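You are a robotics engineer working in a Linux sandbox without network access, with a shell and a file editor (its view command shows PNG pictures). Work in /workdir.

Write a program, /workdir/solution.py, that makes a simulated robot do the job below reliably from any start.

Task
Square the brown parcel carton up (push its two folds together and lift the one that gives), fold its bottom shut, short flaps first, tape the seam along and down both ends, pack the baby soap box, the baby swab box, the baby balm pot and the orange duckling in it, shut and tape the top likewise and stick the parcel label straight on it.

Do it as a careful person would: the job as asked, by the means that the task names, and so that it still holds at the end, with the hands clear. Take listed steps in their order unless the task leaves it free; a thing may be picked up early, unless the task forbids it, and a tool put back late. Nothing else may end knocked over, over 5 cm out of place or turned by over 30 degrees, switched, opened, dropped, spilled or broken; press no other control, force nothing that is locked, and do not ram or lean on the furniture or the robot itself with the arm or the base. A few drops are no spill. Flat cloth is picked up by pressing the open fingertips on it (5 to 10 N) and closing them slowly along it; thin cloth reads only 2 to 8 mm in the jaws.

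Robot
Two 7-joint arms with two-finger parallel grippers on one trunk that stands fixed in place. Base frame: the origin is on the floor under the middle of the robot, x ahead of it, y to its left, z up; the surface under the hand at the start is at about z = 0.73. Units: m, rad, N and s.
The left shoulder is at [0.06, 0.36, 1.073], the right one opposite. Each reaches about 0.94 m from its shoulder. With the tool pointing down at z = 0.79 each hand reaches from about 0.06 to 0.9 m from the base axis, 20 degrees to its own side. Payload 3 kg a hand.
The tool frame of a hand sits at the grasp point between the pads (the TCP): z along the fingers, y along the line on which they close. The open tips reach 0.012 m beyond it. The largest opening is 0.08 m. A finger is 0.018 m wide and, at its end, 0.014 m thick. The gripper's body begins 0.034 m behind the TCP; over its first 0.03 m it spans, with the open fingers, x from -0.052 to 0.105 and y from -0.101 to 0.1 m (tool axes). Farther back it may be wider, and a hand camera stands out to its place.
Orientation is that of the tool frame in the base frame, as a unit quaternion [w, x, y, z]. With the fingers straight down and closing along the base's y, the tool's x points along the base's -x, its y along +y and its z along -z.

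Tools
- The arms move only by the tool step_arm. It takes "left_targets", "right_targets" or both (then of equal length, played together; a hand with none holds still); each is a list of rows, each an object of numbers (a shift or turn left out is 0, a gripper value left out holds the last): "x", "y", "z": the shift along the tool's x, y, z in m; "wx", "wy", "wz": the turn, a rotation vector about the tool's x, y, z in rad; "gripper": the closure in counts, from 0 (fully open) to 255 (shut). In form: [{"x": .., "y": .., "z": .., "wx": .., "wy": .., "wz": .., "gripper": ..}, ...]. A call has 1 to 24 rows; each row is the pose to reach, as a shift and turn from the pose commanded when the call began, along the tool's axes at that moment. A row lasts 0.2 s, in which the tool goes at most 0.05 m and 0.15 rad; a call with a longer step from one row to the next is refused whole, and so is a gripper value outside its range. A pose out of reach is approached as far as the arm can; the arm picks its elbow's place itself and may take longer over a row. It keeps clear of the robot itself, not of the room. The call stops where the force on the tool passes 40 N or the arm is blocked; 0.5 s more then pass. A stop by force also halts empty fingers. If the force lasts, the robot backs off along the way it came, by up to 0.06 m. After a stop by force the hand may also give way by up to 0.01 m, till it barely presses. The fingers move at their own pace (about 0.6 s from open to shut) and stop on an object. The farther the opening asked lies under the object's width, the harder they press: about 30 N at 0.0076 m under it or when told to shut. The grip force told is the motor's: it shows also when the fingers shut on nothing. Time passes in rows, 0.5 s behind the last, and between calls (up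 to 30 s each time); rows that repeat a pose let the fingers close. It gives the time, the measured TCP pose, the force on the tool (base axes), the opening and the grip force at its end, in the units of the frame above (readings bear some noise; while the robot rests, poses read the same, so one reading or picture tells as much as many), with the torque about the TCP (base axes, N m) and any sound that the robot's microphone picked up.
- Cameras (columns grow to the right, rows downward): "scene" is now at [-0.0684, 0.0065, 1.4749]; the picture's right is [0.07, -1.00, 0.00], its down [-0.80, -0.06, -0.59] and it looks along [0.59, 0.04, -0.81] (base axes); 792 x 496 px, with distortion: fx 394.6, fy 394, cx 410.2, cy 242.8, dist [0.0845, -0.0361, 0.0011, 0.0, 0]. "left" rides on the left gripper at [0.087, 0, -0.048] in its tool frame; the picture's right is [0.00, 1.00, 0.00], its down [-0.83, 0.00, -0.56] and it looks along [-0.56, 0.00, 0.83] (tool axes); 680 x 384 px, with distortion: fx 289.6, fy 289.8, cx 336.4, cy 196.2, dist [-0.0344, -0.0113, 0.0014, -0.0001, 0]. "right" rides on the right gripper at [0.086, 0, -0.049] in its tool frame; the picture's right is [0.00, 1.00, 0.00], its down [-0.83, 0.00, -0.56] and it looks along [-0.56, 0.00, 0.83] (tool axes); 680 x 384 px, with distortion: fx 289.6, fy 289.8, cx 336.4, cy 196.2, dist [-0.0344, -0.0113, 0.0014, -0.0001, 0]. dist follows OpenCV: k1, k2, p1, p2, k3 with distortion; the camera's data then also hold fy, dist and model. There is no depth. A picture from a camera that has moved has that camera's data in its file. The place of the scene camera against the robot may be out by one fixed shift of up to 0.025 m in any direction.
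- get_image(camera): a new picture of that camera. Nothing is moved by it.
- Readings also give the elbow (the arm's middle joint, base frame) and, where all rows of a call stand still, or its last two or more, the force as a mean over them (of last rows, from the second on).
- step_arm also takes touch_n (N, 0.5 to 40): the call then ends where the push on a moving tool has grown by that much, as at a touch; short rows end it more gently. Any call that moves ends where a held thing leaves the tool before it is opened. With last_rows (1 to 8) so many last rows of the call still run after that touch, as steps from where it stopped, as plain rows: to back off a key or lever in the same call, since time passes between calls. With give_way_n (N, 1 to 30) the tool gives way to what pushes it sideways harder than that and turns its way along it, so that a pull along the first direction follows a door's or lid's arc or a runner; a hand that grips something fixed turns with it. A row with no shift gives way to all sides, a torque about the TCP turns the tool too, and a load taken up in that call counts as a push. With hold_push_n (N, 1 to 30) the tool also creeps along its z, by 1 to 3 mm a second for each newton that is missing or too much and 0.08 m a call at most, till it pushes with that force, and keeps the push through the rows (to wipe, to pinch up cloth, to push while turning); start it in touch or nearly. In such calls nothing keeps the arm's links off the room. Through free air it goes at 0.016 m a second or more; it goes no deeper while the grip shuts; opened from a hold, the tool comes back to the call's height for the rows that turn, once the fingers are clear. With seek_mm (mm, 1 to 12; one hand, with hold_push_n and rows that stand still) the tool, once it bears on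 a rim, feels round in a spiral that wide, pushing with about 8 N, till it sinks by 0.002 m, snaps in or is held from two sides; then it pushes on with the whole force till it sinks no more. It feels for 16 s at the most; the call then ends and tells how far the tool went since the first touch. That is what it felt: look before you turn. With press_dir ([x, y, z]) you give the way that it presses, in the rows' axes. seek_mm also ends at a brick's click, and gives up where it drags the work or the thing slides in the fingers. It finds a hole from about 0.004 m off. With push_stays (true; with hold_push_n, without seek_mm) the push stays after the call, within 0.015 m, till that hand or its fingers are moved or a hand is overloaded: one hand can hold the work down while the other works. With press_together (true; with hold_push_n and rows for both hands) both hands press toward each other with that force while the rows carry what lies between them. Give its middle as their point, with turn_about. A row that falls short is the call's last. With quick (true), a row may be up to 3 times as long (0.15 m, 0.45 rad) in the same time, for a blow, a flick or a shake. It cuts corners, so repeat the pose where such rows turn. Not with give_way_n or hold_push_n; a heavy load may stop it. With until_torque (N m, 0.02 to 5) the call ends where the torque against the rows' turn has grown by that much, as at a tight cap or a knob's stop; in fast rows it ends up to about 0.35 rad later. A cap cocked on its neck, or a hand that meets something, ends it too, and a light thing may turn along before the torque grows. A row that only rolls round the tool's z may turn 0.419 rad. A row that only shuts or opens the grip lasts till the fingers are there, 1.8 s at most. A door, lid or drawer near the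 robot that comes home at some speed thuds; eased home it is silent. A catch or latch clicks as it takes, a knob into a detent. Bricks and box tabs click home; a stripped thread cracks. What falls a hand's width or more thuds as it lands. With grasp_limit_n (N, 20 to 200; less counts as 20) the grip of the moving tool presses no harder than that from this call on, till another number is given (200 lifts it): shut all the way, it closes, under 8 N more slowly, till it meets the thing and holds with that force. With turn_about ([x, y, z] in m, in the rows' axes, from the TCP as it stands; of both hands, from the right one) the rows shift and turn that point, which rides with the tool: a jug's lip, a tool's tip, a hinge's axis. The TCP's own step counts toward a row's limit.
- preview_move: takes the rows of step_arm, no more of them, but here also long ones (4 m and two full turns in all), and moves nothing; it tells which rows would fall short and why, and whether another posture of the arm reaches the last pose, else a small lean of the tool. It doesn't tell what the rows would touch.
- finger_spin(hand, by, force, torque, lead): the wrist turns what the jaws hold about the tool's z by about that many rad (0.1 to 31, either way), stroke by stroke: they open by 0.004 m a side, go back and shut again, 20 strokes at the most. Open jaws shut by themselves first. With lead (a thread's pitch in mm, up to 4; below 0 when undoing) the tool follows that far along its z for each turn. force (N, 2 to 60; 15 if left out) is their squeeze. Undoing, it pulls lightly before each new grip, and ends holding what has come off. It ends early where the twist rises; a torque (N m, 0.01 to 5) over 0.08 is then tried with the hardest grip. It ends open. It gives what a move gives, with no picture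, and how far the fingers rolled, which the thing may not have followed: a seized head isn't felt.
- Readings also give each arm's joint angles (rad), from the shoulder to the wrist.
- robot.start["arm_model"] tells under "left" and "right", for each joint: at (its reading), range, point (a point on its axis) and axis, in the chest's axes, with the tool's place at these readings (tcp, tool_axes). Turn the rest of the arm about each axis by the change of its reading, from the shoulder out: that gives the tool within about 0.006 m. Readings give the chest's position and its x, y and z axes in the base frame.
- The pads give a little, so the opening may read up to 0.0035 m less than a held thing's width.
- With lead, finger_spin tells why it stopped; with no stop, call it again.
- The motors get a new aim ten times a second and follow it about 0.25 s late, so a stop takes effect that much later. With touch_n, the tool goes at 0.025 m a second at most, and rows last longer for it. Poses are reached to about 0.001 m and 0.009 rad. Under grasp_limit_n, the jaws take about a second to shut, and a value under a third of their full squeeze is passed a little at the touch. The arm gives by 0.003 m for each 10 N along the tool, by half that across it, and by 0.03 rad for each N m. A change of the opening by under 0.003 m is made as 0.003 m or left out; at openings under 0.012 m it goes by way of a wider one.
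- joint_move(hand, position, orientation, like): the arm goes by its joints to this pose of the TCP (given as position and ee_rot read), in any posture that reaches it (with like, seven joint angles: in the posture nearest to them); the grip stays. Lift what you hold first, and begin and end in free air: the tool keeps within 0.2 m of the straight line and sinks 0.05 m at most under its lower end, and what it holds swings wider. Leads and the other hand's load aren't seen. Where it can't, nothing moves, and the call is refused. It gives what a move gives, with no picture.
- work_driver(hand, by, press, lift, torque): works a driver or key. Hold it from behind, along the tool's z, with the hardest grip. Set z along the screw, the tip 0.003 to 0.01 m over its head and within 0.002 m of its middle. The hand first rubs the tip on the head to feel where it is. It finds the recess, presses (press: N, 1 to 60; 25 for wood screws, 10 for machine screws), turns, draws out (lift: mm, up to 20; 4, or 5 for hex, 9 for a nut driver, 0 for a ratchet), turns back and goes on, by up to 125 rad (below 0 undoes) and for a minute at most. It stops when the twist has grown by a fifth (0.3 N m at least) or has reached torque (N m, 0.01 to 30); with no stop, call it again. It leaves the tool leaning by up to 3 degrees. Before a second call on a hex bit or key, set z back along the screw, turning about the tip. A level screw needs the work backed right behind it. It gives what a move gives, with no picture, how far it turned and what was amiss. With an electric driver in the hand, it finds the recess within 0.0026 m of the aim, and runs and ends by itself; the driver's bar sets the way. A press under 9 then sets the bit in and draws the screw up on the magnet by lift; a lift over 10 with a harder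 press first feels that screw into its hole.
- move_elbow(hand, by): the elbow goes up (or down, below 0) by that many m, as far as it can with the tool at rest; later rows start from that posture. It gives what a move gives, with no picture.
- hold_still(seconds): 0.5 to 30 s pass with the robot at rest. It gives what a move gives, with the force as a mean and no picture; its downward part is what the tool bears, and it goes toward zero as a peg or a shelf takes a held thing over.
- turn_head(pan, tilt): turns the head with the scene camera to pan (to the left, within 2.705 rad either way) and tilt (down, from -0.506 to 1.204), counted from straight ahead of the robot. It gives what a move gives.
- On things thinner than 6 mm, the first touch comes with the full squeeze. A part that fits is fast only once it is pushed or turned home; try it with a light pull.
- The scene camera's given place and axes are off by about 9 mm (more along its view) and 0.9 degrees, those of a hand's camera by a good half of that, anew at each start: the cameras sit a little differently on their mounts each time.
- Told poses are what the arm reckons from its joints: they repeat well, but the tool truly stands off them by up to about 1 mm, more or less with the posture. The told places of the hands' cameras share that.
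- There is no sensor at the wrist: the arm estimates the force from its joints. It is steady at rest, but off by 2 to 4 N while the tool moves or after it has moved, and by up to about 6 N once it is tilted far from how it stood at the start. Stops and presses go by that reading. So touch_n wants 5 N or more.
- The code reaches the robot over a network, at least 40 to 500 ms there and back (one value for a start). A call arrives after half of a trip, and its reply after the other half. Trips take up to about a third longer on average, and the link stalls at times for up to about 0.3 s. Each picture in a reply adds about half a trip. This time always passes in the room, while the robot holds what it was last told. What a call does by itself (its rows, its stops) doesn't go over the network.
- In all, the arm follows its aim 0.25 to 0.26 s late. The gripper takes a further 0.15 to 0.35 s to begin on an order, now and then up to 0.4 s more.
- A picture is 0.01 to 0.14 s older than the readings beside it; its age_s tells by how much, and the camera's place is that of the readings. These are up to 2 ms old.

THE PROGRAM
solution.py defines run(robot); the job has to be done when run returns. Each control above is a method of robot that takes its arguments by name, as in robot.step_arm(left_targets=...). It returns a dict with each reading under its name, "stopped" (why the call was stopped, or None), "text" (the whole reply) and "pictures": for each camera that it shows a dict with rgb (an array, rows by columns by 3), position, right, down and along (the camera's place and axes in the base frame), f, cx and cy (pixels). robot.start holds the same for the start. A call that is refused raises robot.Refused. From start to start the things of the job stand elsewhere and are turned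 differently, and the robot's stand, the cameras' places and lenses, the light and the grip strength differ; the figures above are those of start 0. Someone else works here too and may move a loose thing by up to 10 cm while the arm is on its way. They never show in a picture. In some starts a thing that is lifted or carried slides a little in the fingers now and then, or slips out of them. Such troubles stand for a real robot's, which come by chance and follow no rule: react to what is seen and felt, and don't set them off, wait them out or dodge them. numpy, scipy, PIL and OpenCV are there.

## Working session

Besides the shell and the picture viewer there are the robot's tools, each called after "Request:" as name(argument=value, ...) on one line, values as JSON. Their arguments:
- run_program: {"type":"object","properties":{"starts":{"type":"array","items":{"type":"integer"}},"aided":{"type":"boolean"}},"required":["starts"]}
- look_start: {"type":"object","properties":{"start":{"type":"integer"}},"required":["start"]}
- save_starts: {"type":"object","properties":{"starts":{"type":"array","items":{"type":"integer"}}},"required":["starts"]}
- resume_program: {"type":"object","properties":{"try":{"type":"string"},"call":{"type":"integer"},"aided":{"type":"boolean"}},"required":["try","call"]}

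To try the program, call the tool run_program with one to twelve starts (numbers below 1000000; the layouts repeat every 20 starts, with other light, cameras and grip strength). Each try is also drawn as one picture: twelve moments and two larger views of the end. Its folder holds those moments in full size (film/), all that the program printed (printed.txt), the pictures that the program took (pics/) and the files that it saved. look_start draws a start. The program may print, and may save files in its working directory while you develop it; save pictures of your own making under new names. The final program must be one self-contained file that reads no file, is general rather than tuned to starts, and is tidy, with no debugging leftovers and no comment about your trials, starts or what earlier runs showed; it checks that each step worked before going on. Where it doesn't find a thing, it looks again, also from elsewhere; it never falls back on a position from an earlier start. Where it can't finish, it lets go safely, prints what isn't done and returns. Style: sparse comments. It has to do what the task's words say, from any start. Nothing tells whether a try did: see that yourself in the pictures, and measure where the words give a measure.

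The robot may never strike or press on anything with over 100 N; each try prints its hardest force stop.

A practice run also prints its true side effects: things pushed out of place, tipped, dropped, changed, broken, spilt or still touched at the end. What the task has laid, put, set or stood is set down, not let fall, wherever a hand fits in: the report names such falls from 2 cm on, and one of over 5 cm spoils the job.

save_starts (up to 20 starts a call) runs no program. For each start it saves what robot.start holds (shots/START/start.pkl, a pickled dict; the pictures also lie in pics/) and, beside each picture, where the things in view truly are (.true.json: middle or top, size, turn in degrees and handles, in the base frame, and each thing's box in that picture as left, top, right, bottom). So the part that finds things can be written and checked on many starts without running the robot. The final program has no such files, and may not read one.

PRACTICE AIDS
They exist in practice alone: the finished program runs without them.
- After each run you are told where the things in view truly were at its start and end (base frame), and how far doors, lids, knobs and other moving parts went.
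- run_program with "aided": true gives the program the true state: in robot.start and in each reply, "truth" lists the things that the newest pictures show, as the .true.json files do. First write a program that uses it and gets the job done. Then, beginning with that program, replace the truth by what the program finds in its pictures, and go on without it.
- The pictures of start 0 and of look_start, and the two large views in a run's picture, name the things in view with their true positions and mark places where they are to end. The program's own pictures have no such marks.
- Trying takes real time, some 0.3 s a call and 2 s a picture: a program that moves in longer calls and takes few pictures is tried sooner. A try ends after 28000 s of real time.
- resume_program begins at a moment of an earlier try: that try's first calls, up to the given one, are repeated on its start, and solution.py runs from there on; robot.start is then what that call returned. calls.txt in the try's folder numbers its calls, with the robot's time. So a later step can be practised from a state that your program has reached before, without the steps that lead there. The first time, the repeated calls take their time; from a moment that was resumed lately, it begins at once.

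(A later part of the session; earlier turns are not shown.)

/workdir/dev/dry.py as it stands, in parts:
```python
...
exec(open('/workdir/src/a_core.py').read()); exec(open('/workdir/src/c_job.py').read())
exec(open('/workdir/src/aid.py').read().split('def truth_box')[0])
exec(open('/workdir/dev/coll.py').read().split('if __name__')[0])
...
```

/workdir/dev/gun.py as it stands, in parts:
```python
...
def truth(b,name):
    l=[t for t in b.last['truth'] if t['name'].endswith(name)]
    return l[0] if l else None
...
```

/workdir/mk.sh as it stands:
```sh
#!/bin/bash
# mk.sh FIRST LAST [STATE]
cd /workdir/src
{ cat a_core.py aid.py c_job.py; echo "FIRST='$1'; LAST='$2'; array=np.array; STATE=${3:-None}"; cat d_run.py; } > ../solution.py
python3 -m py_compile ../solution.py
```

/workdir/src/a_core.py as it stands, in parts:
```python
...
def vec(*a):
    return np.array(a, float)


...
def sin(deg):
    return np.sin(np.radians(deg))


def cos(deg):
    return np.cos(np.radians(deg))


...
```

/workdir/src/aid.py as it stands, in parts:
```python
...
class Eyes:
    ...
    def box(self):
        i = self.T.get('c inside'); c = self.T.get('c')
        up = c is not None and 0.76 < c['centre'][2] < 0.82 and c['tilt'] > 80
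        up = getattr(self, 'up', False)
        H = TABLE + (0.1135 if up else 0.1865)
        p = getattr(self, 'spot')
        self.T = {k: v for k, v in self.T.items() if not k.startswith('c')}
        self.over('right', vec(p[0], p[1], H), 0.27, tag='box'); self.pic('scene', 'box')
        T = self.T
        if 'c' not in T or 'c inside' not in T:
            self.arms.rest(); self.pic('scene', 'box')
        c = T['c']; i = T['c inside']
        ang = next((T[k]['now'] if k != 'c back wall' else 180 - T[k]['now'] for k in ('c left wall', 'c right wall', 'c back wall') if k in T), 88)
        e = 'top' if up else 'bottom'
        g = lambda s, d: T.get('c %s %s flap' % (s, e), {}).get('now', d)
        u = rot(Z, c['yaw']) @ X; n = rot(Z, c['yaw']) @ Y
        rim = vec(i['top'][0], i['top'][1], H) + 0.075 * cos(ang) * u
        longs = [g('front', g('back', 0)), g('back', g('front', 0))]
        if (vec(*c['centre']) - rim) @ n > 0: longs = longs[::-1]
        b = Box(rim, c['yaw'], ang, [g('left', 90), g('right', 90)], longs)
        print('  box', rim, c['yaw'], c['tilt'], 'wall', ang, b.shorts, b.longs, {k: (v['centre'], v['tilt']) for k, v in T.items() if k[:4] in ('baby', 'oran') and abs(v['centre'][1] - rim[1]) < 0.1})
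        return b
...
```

```bash
cd /workdir; tail -n 30 runs/072_start19/printed.txt | cut -c1-260; python3 - <<'E'
import json
L=[json.loads(l) for l in open('runs/072_start19/truth.jsonl')]
for l in L[-6:]:
    if l['tag']=='box':
        print(l['cam'])
        for k,v in l['T'].items():
            if k.startswith('c'): print('  ',k,{a:b for a,b in v.items() if a not in('name','box')})
E
tail -n 5 runs/072_start19/calls.txt | cut -c1-200
```

```text
== baby balm pot call 1 t=661
  box [ 0.459  -0.1604  0.8435] -90.0 90 wall 89.7 [-43.9, -44.2] [-39.1, -38.6] {'baby soap box': ([0.432, -0.16, 0.75], 0), 'baby swab box': ([0.504, -0.16, 0.758], 0)}
  above  batf=-39 ftf=-39 ltf=-44 rtf=-44 (-90.0, 90) [0.459, -0.16, 0.738] L [0.8, -0.2, -2.1] 0.0499 R [0.7, -1.9, 0.6] 0.08  
  placed  batf=-39 ftf=-39 (-90.0, 90) [0.459, -0.16, 0.738] L [1.5, 0.1, -2.0] 0.0499 R [1.2, -2.2, 0.2] 0.08  
== orange duckling call 30 t=716
  box [ 0.459  -0.1604  0.8435] -90.0 90 wall 89.7 [-43.9, -44.2] [-39.1, -38.6] {'baby soap box': ([0.432, -0.16, 0.75], 0), 'baby swab box': ([0.504, -0.16, 0.758], 0), 'baby balm pot': ([0.432, -0.161, 0.786], 0)}
  above  batf=-39 ftf=-39 ltf=-44 rtf=-44 (-90.0, 90)  L [0.3, -3.3, -3.1] 0.0381 R [0.5, -1.6, 0.3] 0.08  
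  placed  ftf=-39 ltf=-44 rtf=-44 (-90.0, 90)  L [0.8, -2.1, -1.5] 0.0381 R [0.8, -1.2, -0.3] 0.08  
== shorts2 call 52 t=766
Traceback (most recent call last):
  File "solution.py", line 795, in run
    try: step()
         ~~~~^^
  File "solution.py", line 466, in fold_shorts
    box = self.eyes.box()
  File "solution.py", line 300, in box
    c = T['c']; i = T['c inside']
                    ~^^^^^^^^^^^^
KeyError: 'c inside'
scene
   c {'centre': [0.535, -0.16, 0.787], 'size': [0.21, 0.111, 0.004], 'yaw': -90.0, 'tilt': 90, 'foot_top_z': [0.732, 0.843]}
   c front top flap {'centre': [0.559, -0.16, 0.873], 'handles': [[0.578, -0.16, 0.896]], 'moves': 'turns', 'axis': [0.0, -1.0, 0.0], 'pivot': [0.535, -0.16, 0.843], 'now': -38.6, 'shut_open': [90.0, 0.0]}
   c back top flap {'centre': [0.358, -0.16, 0.873], 'handles': [[0.339, -0.161, 0.896]], 'moves': 'turns', 'axis': [0.0, 1.0, 0.0], 'pivot': [0.382, -0.16, 0.843], 'now': -39.1, 'shut_open': [90.0, 0.0]}
   c left top flap {'centre': [0.458, -0.027, 0.867], 'handles': [[0.458, -0.006, 0.888]], 'moves': 'turns', 'axis': [1.0, 0.01, 0.0], 'pivot': [0.458, -0.053, 0.839], 'now': -43.9, 'shut_open': [90.0, 0.0]}
   c right top flap {'centre': [0.459, -0.294, 0.867], 'handles': [[0.459, -0.314, 0.888]], 'moves': 'turns', 'axis': [-1.0, -0.01, 0.0], 'pivot': [0.459, -0.267, 0.839], 'now': -44.2, 'shut_open': [90.0, 0.0]}
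   c back wall {'centre': [0.382, -0.16, 0.787], 'moves': 'turns', 'axis': [0.0, 0.0, -1.0], 'pivot': [0.384, -0.265, 0.787], 'now': 90.3, 'shut_open': [90.0, 0.0]}
   c left wall {'centre': [0.458, -0.053, 0.787], 'moves': 'turns', 'axis': [0.0, 0.0, -1.0], 'pivot': [0.383, -0.055, 0.787], 'now': 89.7, 'shut_open': [90.0, 0.0]}
   c right wall {'centre': [0.458, -0.267, 0.787], 'moves': 'turns', 'axis': [0.0, 0.0, -1.0], 'pivot': [0.534, -0.265, 0.787], 'now': 89.7, 'shut_open': [90.0, 0.0]}
   c front bottom flap {'centre': [0.497, -0.16, 0.732], 'handles': [[0.467, -0.126, 0.732]], 'moves': 'turns', 'axis': [0.0, 1.0, 0.0], 'pivot': [0.535, -0.16, 0.732], 'now': 90.1, 'shut_open': [90.0, 0.0]}
   c back bottom flap {'centre': [0.42, -0.16, 0.732], 'handles': [[0.45, -0.194, 0.732]], 'moves': 'turns', 'axis': [0.0, -1.0, 0.0], 'pivot': [0.382, -0.16, 0.732], 'now': 90.1, 'shut_open': [90.0, 0.0]}
   c left bottom flap {'centre': [0.459, -0.091, 0.736], 'handles': [[0.435, -0.121, 0.735]], 'moves': 'turns', 'axis': [-1.0, -0.01, 0.0], 'pivot': [0.458, -0.053, 0.736], 'now': 89.8, 'shut_open': [90.0, 0.0]}
right
   c {'centre': [0.535, -0.16, 0.787], 'size': [0.21, 0.111, 0.004], 'yaw': -90.0, 'tilt': 90, 'foot_top_z': [0.732, 0.843]}
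   c front top flap {'centre': [0.559, -0.16, 0.873], 'handles': [[0.578, -0.16, 0.896]], 'moves': 'turns', 'axis': [0.0, -1.0, 0.0], 'pivot': [0.535, -0.16, 0.843], 'now': -38.6, 'shut_open': [90.0, 0.0]}
   c back top flap {'centre': [0.358, -0.16, 0.873], 'handles': [[0.339, -0.161, 0.896]], 'moves': 'turns', 'axis': [0.0, 1.0, 0.0], 'pivot': [0.382, -0.16, 0.843], 'now': -39.1, 'shut_open': [90.0, 0.0]}
   c left top flap {'centre': [0.458, -0.027, 0.867], 'handles': [[0.458, -0.006, 0.888]], 'moves': 'turns', 'axis': [1.0, 0.01, 0.0], 'pivot': [0.458, -0.053, 0.839], 'now': -43.9, 'shut_open': [90.0, 0.0]}
   c right top flap {'centre': [0.459, -0.294, 0.867], 'handles': [[0.459, -0.314, 0.888]], 'moves': 'turns', 'axis': [-1.0, -0.01, 0.0], 'pivot': [0.459, -0.267, 0.839], 'now': -44.2, 'shut_open': [90.0, 0.0]}
   c back wall {'centre': [0.382, -0.16, 0.787], 'moves': 'turns', 'axis': [0.0, 0.0, -1.0], 'pivot': [0.384, -0.265, 0.787], 'now': 90.3, 'shut_open': [90.0, 0.0]}
   c left wall {'centre': [0.458, -0.053, 0.787], 'moves': 'turns', 'axis': [0.0, 0.0, -1.0], 'pivot': [0.383, -0.055, 0.787], 'now': 89.7, 'shut_open': [90.0, 0.0]}
   c right wall {'centre': [0.458, -0.267, 0.787], 'moves': 'turns', 'axis': [0.0, 0.0, -1.0], 'pivot': [0.534, -0.265, 0.787], 'now': 89.7, 'shut_open': [90.0, 0.0]}
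   c front bottom flap {'centre': [0.497, -0.16, 0.732], 'handles': [[0.467, -0.126, 0.732]], 'moves': 'turns', 'axis': [0.0, 1.0, 0.0], 'pivot': [0.535, -0.16, 0.732], 'now': 90.1, 'shut_open': [90.0, 0.0]}
   c back bottom flap {'centre': [0.42, -0.16, 0.732], 'handles': [[0.45, -0.194, 0.732]], 'moves': 'turns', 'axis': [0.0, -1.0, 0.0], 'pivot': [0.382, -0.16, 0.732], 'now': 90.1, 'shut_open': [90.0, 0.0]}
   c left bottom flap {'centre': [0.459, -0.091, 0.736], 'handles': [[0.435, -0.121, 0.735]], 'moves': 'turns', 'axis': [-1.0, -0.01, 0.0], 'pivot': [0.458, -0.053, 0.736], 'now': 89.8, 'shut_open': [90.0, 0.0]}
scene
   c {'centre': [0.535, -0.16, 0.787], 'size': [0.21, 0.111, 0.004], 'yaw': -90.0, 'tilt': 90, 'foot_top_z': [0.732, 0.843]}
   c front top flap {'centre': [0.559, -0.16, 0.873], 'handles': [[0.578, -0.16, 0.896]], 'moves': 'turns', 'axis': [0.0, -1.0, 0.0], 'pivot': [0.535, -0.16, 0.843], 'now': -38.6, 'shut_open': [90.0, 0.0]}
   c back top flap {'centre': [0.358, -0.16, 0.873], 'handles': [[0.339, -0.161, 0.896]], 'moves': 'turns', 'axis': [0.0, 1.0, 0.0], 'pivot': [0.382, -0.16, 0.843], 'now': -39.1, 'shut_open': [90.0, 0.0]}
   c left top flap {'centre': [0.458, -0.027, 0.867], 'handles': [[0.458, -0.006, 0.888]], 'moves': 'turns', 'axis': [1.0, 0.01, 0.0], 'pivot': [0.458, -0.053, 0.839], 'now': -43.9, 'shut_open': [90.0, 0.0]}
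   c right top flap {'centre': [0.459, -0.294, 0.867], 'handles': [[0.459, -0.314, 0.888]], 'moves': 'turns', 'axis': [-1.0, -0.01, 0.0], 'pivot': [0.459, -0.267, 0.839], 'now': -44.2, 'shut_open': [90.0, 0.0]}
   c back wall {'centre': [0.382, -0.16, 0.787], 'moves': 'turns', 'axis': [0.0, 0.0, -1.0], 'pivot': [0.384, -0.265, 0.787], 'now': 90.3, 'shut_open': [90.0, 0.0]}
   c left wall {'centre': [0.458, -0.053, 0.787], 'moves': 'turns', 'axis': [0.0, 0.0, -1.0], 'pivot': [0.383, -0.055, 0.787], 'now': 89.7, 'shut_open': [90.0, 0.0]}
   c right wall {'centre': [0.458, -0.267, 0.787], 'moves': 'turns', 'axis': [0.0, 0.0, -1.0], 'pivot': [0.534, -0.265, 0.787], 'now': 89.7, 'shut_open': [90.0, 0.0]}
   c front bottom flap {'centre': [0.497, -0.16, 0.732], 'handles': [[0.467, -0.126, 0.732]], 'moves': 'turns', 'axis': [0.0, 1.0, 0.0], 'pivot': [0.535, -0.16, 0.732], 'now': 90.1, 'shut_open': [90.0, 0.0]}
   c back bottom flap {'centre': [0.42, -0.16, 0.732], 'handles': [[0.45, -0.194, 0.732]], 'moves': 'turns', 'axis': [0.0, -1.0, 0.0], 'pivot': [0.382, -0.16, 0.732], 'now': 90.1, 'shut_open': [90.0, 0.0]}
   c left bottom flap {'centre': [0.459, -0.091, 0.736], 'handles': [[0.435, -0.121, 0.735]], 'moves': 'turns', 'axis': [-1.0, -0.01, 0.0], 'pivot': [0.458, -0.053, 0.736], 'now': 89.8, 'shut_open': [90.0, 0.0]}
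scene
   c {'centre': [0.535, -0.16, 0.787], 'size': [0.21, 0.111, 0.004], 'yaw': -90.0, 'tilt': 90, 'foot_top_z': [0.732, 0.843]}
   c right top flap {'centre': [0.459, -0.294, 0.867], 'handles': [[0.459, -0.314, 0.888]], 'moves': 'turns', 'axis': [-1.0, -0.01, 0.0], 'pivot': [0.459, -0.267, 0.839], 'now': -44.2, 'shut_open': [90.0, 0.0]}
351 774.8 s get_image
352 775.2 s get_image
353 776.6 s step_arm
354 779.4 s joint_move
355 779.7 s get_image
```

```bash
cd /workdir; python3 - <<'E'
s=open('src/aid.py').read()
s=s.replace("if 'c' not in T or 'c inside' not in T:","if 'c' not in T:")
s=s.replace("c = T['c']; i = T['c inside']\n        ang","c = T['c']\n        ang")
s=s.replace("rim = vec(i['top'][0], i['top'][1], H) + 0.075 * cos(ang) * u","rim = vec(c['centre'][0], c['centre'][1], H) + 0.0765 * (cos(ang) * u + sin(ang) * n * (-1 if up else 1))")
open('src/aid.py','w').write(s)
E
grep -n "get_image" runs/072_start19/calls.txt | tail -n 8; sed -n '1,3p' runs/072_start19/calls.txt; ./mk.sh shorts2 end "$(cat st19)"
```

```text
317:317 693.8 s get_image
329:329 725.9 s get_image
330:330 726.4 s get_image
335:335 735.1 s get_image
338:338 739.1 s get_image
351:351 774.8 s get_image
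352:352 775.2 s get_image
355:355 779.7 s get_image
1 1.4 s step_arm
2 4.6 s joint_move
3 7.0 s joint_move
```

Request:
resume_program(try="072_start19", call=346, aided=true)

```text
start 19: the program ran to its end; ended at 1187 s after 181 calls; force stops 0; side effects: none; picture: runs/073_start19/film.png
truly, at the start (base frame, m): brown parcel carton middle [0.496, -0.112, 0.732], turned 0.0 degrees; baby soap box middle [0.394, 0.339, 0.754], turned 5.0 degrees; brown parcel carton inside top [0.496, -0.162, 0.808], turned 0.0 degrees; baby swab box middle [0.516, 0.272, 0.759], turned 15.0 degrees; baby balm pot middle [0.411, 0.252, 0.758], turned -79.0 degrees; orange duckling middle [0.5, 0.359, 0.761], turned -149.0 degrees; parcel label middle [0.673, 0.147, 0.805], turned -67.0 degrees; brown parcel carton left bottom flap middle [0.466, -0.202, 0.738], turned to 0.0 degrees (shut 90.0, open 0.0); brown parcel carton left wall middle [0.465, -0.112, 0.738], turned to 2.0 degrees (shut 90.0, open 0.0); brown parcel carton front bottom flap middle [0.496, -0.206, 0.732], turned to 0.0 degrees (shut 90.0, open 0.0); brown parcel carton back bottom flap middle [0.646, -0.206, 0.741], turned to 0.0 degrees (shut 90.0, open 0.0); brown parcel carton back wall middle [0.645, -0.112, 0.741], turned to 178.0 degrees (shut 90.0, open 0.0); brown parcel carton left top flap middle [0.465, -0.022, 0.738], turned to 0.0 degrees (shut 90.0, open 0.0); gift board middle [0.457, 0.307, 0.734], turned -79.0 degrees; brown parcel carton front top flap middle [0.495, -0.018, 0.732], turned to 0.0 degrees (shut 90.0, open 0.0); blue tape gun middle [0.467, -0.401, 0.759], turned -7.0 degrees
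truly, at the end (base frame, m): brown parcel carton middle [0.471, -0.236, 0.787], turned 180.0 degrees; parcel label middle [0.484, -0.129, 0.845], turned -90.0 degrees; brown parcel carton back top flap middle [0.471, -0.12, 0.843], turned to 90.0 degrees (shut 90.0, open 0.0); brown parcel carton front top flap middle [0.471, -0.198, 0.843], turned to 89.9 degrees (shut 90.0, open 0.0); brown parcel carton right top flap middle [0.402, -0.158, 0.839], turned to 89.7 degrees (shut 90.0, open 0.0); brown parcel carton left top flap middle [0.54, -0.16, 0.839], turned to 89.7 degrees (shut 90.0, open 0.0); brown parcel carton back wall middle [0.471, -0.082, 0.787], turned to 90.3 degrees (shut 90.0, open 0.0); brown parcel carton right wall middle [0.364, -0.158, 0.787], turned to 89.7 degrees (shut 90.0, open 0.0); brown parcel carton left wall middle [0.578, -0.16, 0.787], turned to 89.7 degrees (shut 90.0, open 0.0); brown parcel carton back bottom flap middle [0.471, -0.12, 0.732], turned to 90.0 degrees (shut 90.0, open 0.0); blue tape gun middle [0.467, -0.401, 0.759], turned -7.0 degrees; gift board middle [0.457, 0.307, 0.734], turned -79.0 degrees
truly, parts that move: brown parcel carton left bottom flap turns from 90 (shut) to 0 (open) degrees: 0 at the start, 0 to 89.8 on the way, 89.7 at the end; brown parcel carton left wall turns from 90 (shut) to 0 (open) degrees: 2 at the start, 2 to 89.7 on the way, 89.7 at the end; brown parcel carton front bottom flap turns from 90 (shut) to 0 (open) degrees: 0 at the start, 0 to 90.1 on the way, 90 at the end; brown parcel carton back bottom flap turns from 90 (shut) to 0 (open) degrees: 0 at the start, 0 to 90.1 on the way, 90 at the end; brown parcel carton back wall turns from 90 (shut) to 0 (open) degrees: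 178 at the start, 90.3 to 178 on the way, 90.3 at the end; brown parcel carton left top flap turns from 90 (shut) to 0 (open) degrees: 0 at the start, -43.9 to 112.1 on the way, 89.7 at the end; brown parcel carton front top flap turns from 90 (shut) to 0 (open) degrees: 0 at the start, -38.6 to 90.3 on the way, 89.9 at the end; brown parcel carton back top flap turns from 90 (shut) to 0 (open) degrees: -39.1 at the start, -39.1 to 90.3 on the way, 90 at the end
rip 
  top 0.8432   (-146.0, 90) [0.468, -0.17, 0.738] L [-1.6, 1.2, 8.6] 0.08 R [2.4, 2.4, 9.6] 0.0221 heard: rip 
  top 0.8435   (-146.0, 90) [0.468, -0.17, 0.738] L [-1.6, 1.1, 8.4] 0.08 R [1.5, 2.1, 8.3] 0.0221 heard: rip, rip 
  top 0.8434   (-146.0, 90) [0.468, -0.17, 0.738] L [-1.6, 1.0, 8.4] 0.08 R [2.3, 1.3, 7.8] 0.0221 heard: rip, rip 
  top 0.8432   (-146.0, 90) [0.468, -0.17, 0.738] L [-1.3, 0.9, 8.4] 0.08 R [1.3, 2.3, 11.6] 0.0221 heard: rip, rip 
  (-0.132, -0.018, 55)   (-146.0, 90) [0.468, -0.17, 0.738] L [-1.1, 0.7, 7.9] 0.08 R [0.6, 1.8, 2.0] 0.0221  
  (-0.119, -0.028, 55)   (-146.0, 90) [0.468, -0.17, 0.738] L [-2.0, 1.3, 9.0] 0.08 R [-3.2, -1.4, 4.1] 0.0221 heard: rip 
  (-0.118, -0.054, 55)   (-146.0, 90) [0.468, -0.17, 0.738] L [-0.9, 0.7, 8.2] 0.08 R [-3.4, -1.5, 3.2] 0.0221 heard: rip, snap, rip 
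  (-0.17, 0.04, 10)   (-146.0, 90) [0.468, -0.17, 0.738] L [-1.7, 0.9, 8.6] 0.08 R [0.5, 1.9, -0.5] 0.0221 heard: snap 
== park2 call 101 t=1003
== turn3 call 105 t=1015
  box [ 0.4679 -0.1708  0.8435] -146.0 90 wall 89.7 [89.7, 89.7] [90.0, 89.9] {'baby soap box': ([0.453, -0.148, 0.749], 0), 'baby swab box': ([0.493, -0.208, 0.758], 0), 'baby balm pot': ([0.452, -0.149, 0.785], 0), 'orange duckling': ([0.491, -0.205, 0.802], 0)}
  turned   (180.0, 90) [0.459, -0.159, 0.738] L [0.8, 8.2, -1.8] 0.08 R [1.9, -9.7, 2.7] 0.08  
  box [ 0.4586 -0.1595  0.8435] 180.0 90 wall 89.7 [89.7, 89.7] [90.0, 89.9] {'baby soap box': ([0.459, -0.133, 0.749], 0), 'baby swab box': ([0.458, -0.205, 0.758], 0), 'baby balm pot': ([0.452, -0.149, 0.785], 0), 'orange duckling': ([0.491, -0.205, 0.802], 0)}
== label call 132 t=1071
  box [ 0.4786 -0.1595  0.8435] 180.0 90 wall 89.7 [89.7, 89.7] [90.0, 89.9] {'baby soap box': ([0.478, -0.133, 0.749], 0), 'baby swab box': ([0.478, -0.204, 0.758], 0), 'baby balm pot': ([0.452, -0.149, 0.785], 0), 'orange duckling': ([0.491, -0.205, 0.802], 0)}
  label   (180.0, 90)  L [-4.6, 1.5, 14.7] 0.0099 R [1.0, -1.1, -0.4] 0.08  
  pressed   (180.0, 90)  L [3.3, 0.7, 6.1] 0.0019 R [-3.4, -3.4, 10.7] 0.0298  
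  peeled   (180.0, 90)  L [0.0, -3.1, -2.4] 0.0176 R [-3.7, -2.8, 9.3] 0.0298  
== home call 165 t=1156
  gun [0.467, -0.612, 0.759] 0.0 0
== end call 177 t=1180
  box [ 0.4706 -0.1595  0.8435] 180.0 90 wall 89.7 [89.7, 89.7] [90.0, 89.9] {'baby soap box': ([0.478, -0.133, 0.749], 0), 'baby swab box': ([0.478, -0.204, 0.758], 0), 'baby balm pot': ([0.452, -0.149, 0.785], 0), 'orange duckling': ([0.491, -0.205, 0.802], 0)}
```

View /workdir/runs/073_start19/film.png

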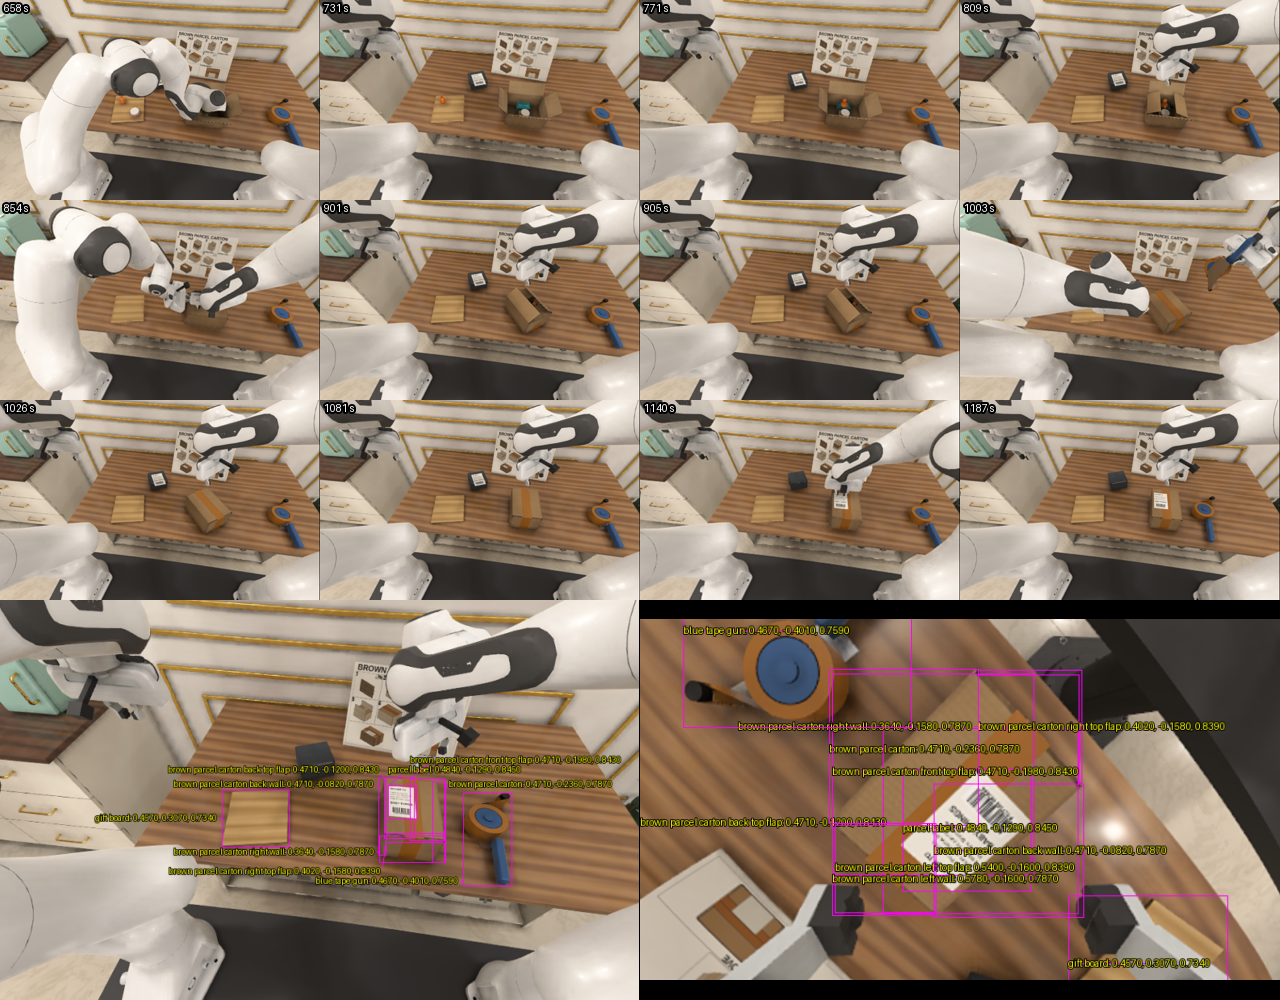

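```bash
cd /workdir; head -n 22 runs/073_start19/printed.txt | cut -c1-220; ls runs/073_start19/pics | tr '\n' ' '; ls runs/073_start19; cat dev/mont.py dev/vz.py
```

```text
== shorts2 call 1 t=766
  box [ 0.4585 -0.1604  0.8435] -90.0 90 wall 89.7 [-43.9, -44.2] [-39.1, -38.6] {'baby soap box': ([0.432, -0.16, 0.75], 0), 'baby swab box': ([0.504, -0.16, 0.758], 0), 'baby balm pot': ([0.432, -0.161, 0.786], 0), 'or
  shorts  ltf=112 rtf=114 (-90.0, 90) [0.459, -0.16, 0.738] L [0.8, -1.1, 2.7] 0.08 R [2.2, 0.5, 7.9] 0.08  
== longs2 call 14 t=797
  box [ 0.4595 -0.1604  0.8435] -90.0 90 wall 89.7 [63.0, 64.0] [-39.1, -38.6] {'baby soap box': ([0.432, -0.161, 0.75], 0), 'baby swab box': ([0.504, -0.161, 0.758], 0), 'baby balm pot': ([0.432, -0.161, 0.786], 0), 'or
  rolled  batf=69 ftf=-39 (-90.0, 90) [0.46, -0.16, 0.738] L [3.0, -1.7, -3.7] 0.0035 R [0.5, -1.8, 0.2] 0.08  
  pushed   (-90.0, 90) [0.46, -0.16, 0.738] L [3.3, -1.1, 1.1] 0.0 R [-1.6, -3.1, 17.2] 0.08  
== turn2 call 41 t=859
  box [ 0.4625 -0.1601  0.8435] -91.0 90 wall 89.7 [86.8, 87.2] [51.0, 45.2] {'baby soap box': ([0.436, -0.159, 0.749], 0), 'baby swab box': ([0.507, -0.161, 0.758], 0), 'baby balm pot': ([0.436, -0.16, 0.785], 0), 'oran
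  turned  batf=51 ftf=45 ltf=87 rtf=87 (-146.0, 90) [0.468, -0.17, 0.738] L [-0.1, 1.9, -3.1] 0.0794 R [4.6, -5.9, 2.3] 0.08  
  box [ 0.4679 -0.1708  0.8435] -146.0 90 wall 89.7 [86.8, 87.2] [50.6, 45.1] {'baby soap box': ([0.453, -0.148, 0.749], 0), 'baby swab box': ([0.493, -0.208, 0.758], 0), 'baby balm pot': ([0.452, -0.149, 0.785], 0), 'or
== tape2 call 62 t=900
  box [ 0.4679 -0.1708  0.8435] -146.0 90 wall 89.7 [86.8, 87.2] [50.6, 45.1] {'baby soap box': ([0.453, -0.148, 0.749], 0), 'baby swab box': ([0.493, -0.208, 0.758], 0), 'baby balm pot': ([0.452, -0.149, 0.785], 0), 'or
  gun [0.467, -0.61, 0.759] 0.0 0
  held   (-146.0, 90) [0.468, -0.17, 0.738] L [-2.3, -0.8, 11.6] 0.0634 R [1.9, -0.8, -4.3] 0.0221  
  start   (-146.0, 90) [0.468, -0.17, 0.738] L [-2.2, -1.9, 11.2] 0.0634 R [-0.9, 0.2, 0.6] 0.0221  
  wall   (-146.0, 90) [0.468, -0.17, 0.738] L [-2.3, -1.8, 11.5] 0.0634 R [5.1, 3.8, 0.7] 0.0227 heard: rip 
  corner   (-146.0, 90) [0.468, -0.17, 0.738] L [-1.7, -2.3, 10.8] 0.0634 R [1.1, 1.4, 0.2] 0.0221 heard: rip, rip 
  top 0.8432   (-146.0, 90) [0.468, -0.17, 0.738] L [-1.6, 1.2, 8.6] 0.08 R [2.4, 2.4, 9.6] 0.0221 heard: rip 
  top 0.8435   (-146.0, 90) [0.468, -0.17, 0.738] L [-1.6, 1.1, 8.4] 0.08 R [1.5, 2.1, 8.3] 0.0221 heard: rip, rip 
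  top 0.8434   (-146.0, 90) [0.468, -0.17, 0.738] L [-1.6, 1.0, 8.4] 0.08 R [2.3, 1.3, 7.8] 0.0221 heard: rip, rip 
  top 0.8432   (-146.0, 90) [0.468, -0.17, 0.738] L [-1.3, 0.9, 8.4] 0.08 R [1.3, 2.3, 11.6] 0.0221 heard: rip, rip 
405_right.json 405_right.png 406_scene.json 406_scene.png 419_right.json 419_right.png 420_scene.json 420_scene.png 447_right.json 447_right.png 448_scene.json 448_scene.png 461_right.json 461_right.png 462_scene.json 462_scene.png 466_right.json 466_right.png 467_scene.json 467_scene.png 470_right.json 470_right.png 513_right.json 513_right.png 514_scene.json 514_scene.png 527_right.json 527_right.png 528_scene.json 528_scene.png 539_right.json 539_right.png 540_scene.json 540_scene.png 545_left.json 545_left.png 571_right.json 571_right.png 584_right.json 584_right.png 585_scene.json 585_scene.png calls.txt
film
film.png
pics
printed.txt
solution.py
truth.jsonl
import sys,cv2,numpy as np
# mont.py out cols scale [rot] files...
out=sys.argv[1]; cols=int(sys.argv[2]); sc=float(sys.argv[3]); fs=sys.argv[4:]
ims=[]
for f in fs:
    r=f.endswith(':r'); f=f[:-2] if r else f
    im=cv2.imread(f)
    if r: im=im[::-1,::-1].copy()
    im=cv2.resize(im,None,fx=sc,fy=sc,interpolation=cv2.INTER_CUBIC if sc>1 else cv2.INTER_AREA)
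    cv2.putText(im,f.split('/')[-1][:-4],(4,14),0,0.5,(0,255,255),1)
    ims.append(im)
H=max(i.shape[0] for i in ims);W=max(i.shape[1] for i in ims)
rows=(len(ims)+cols-1)//cols
G=np.zeros((rows*H,cols*W,3),np.uint8)
for k,i in enumerate(ims): G[k//cols*H:k//cols*H+i.shape[0],k%cols*W:k%cols*W+i.shape[1]]=i
cv2.imwrite(out,G)
import json,cv2,numpy as np
def load(path):
    j=json.load(open(path[:-4]+'.json')); j={k:(np.array(v) if isinstance(v,list) else v) for k,v in j.items()}
    j['rgb']=cv2.imread(path)[:,:,::-1].copy(); return j
def project(pic,P):
    d=np.asarray(P,float)-pic['position']
    z=d@pic['along']; x=d@pic['right']/z; y=d@pic['down']/z
    k1,k2,p1,p2,k3=pic['dist']; r2=x*x+y*y; g=1+r2*(k1+r2*(k2+r2*k3))
    u=(x*g+2*p1*x*y+p2*(r2+2*x*x))*pic['f']+pic['cx']; v=(y*g+p1*(r2+2*y*y)+2*p2*x*y)*pic['fy']+pic['cy']
    bad=(z<0.01)|(r2>2.6)
    return np.stack([np.where(bad,-1e4,u),np.where(bad,-1e4,v)],-1)
def ray(pic,uv):
    K=np.array([[pic['f'],0,pic['cx']],[0,pic['fy'],pic['cy']],[0,0,1]])
    n=cv2.undistortPointsIter(np.array(uv,float).reshape(-1,1,2),K,np.array(pic['dist'],float),None,None,(3,30,1e-9)).reshape(-1,2)
    return n[:,:1]*pic['right']+n[:,1:]*pic['down']+pic['along']
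def onz(pic,uv,z):
    r=ray(pic,uv); return pic['position']+r*((z-pic['position'][2])/r[:,2:])
def ortho(pic,o,eu,ev,nu,nv,res):
    u,v=np.meshgrid(np.arange(nu)*res,np.arange(nv)*res)
    P=np.array(o)+u[...,None]*np.array(eu)+v[...,None]*np.array(ev)
    m=project(pic,P).astype(np.float32)
    return cv2.remap(pic['rgb'],m[...,0],m[...,1],cv2.INTER_CUBIC)
def grid(im,step,col=(255,255,255)):
    o=im.copy()
    for x in range(0,im.shape[1],step): cv2.line(o,(x,0),(x,im.shape[0]),col,1)
    for y in range(0,im.shape[0],step): cv2.line(o,(0,y),(im.shape[1],y),col,1)
    return cv2.addWeighted(im,0.75,o,0.25,0)
def save(p,im): cv2.imwrite(p,im[:,:,::-1])
```

```bash
cd /workdir; P=runs/073_start19/pics; python3 dev/mont.py /tmp/m.png 2 1.2 $P/539_right.png $P/584_right.png $P/513_right.png $P/545_left.png; sed -n '/== label/,$p' runs/073_start19/printed.txt | cut -c1-150
```

```text
== label call 132 t=1071
  box [ 0.4786 -0.1595  0.8435] 180.0 90 wall 89.7 [89.7, 89.7] [90.0, 89.9] {'baby soap box': ([0.478, -0.133, 0.749], 0), 'baby swab box': ([0.478, 
  label   (180.0, 90)  L [-4.6, 1.5, 14.7] 0.0099 R [1.0, -1.1, -0.4] 0.08  
  pressed   (180.0, 90)  L [3.3, 0.7, 6.1] 0.0019 R [-3.4, -3.4, 10.7] 0.0298  
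  peeled   (180.0, 90)  L [0.0, -3.1, -2.4] 0.0176 R [-3.7, -2.8, 9.3] 0.0298  
== home call 165 t=1156
  gun [0.467, -0.612, 0.759] 0.0 0
== end call 177 t=1180
  box [ 0.4706 -0.1595  0.8435] 180.0 90 wall 89.7 [89.7, 89.7] [90.0, 89.9] {'baby soap box': ([0.478, -0.133, 0.749], 0), 'baby swab box': ([0.478, 
```

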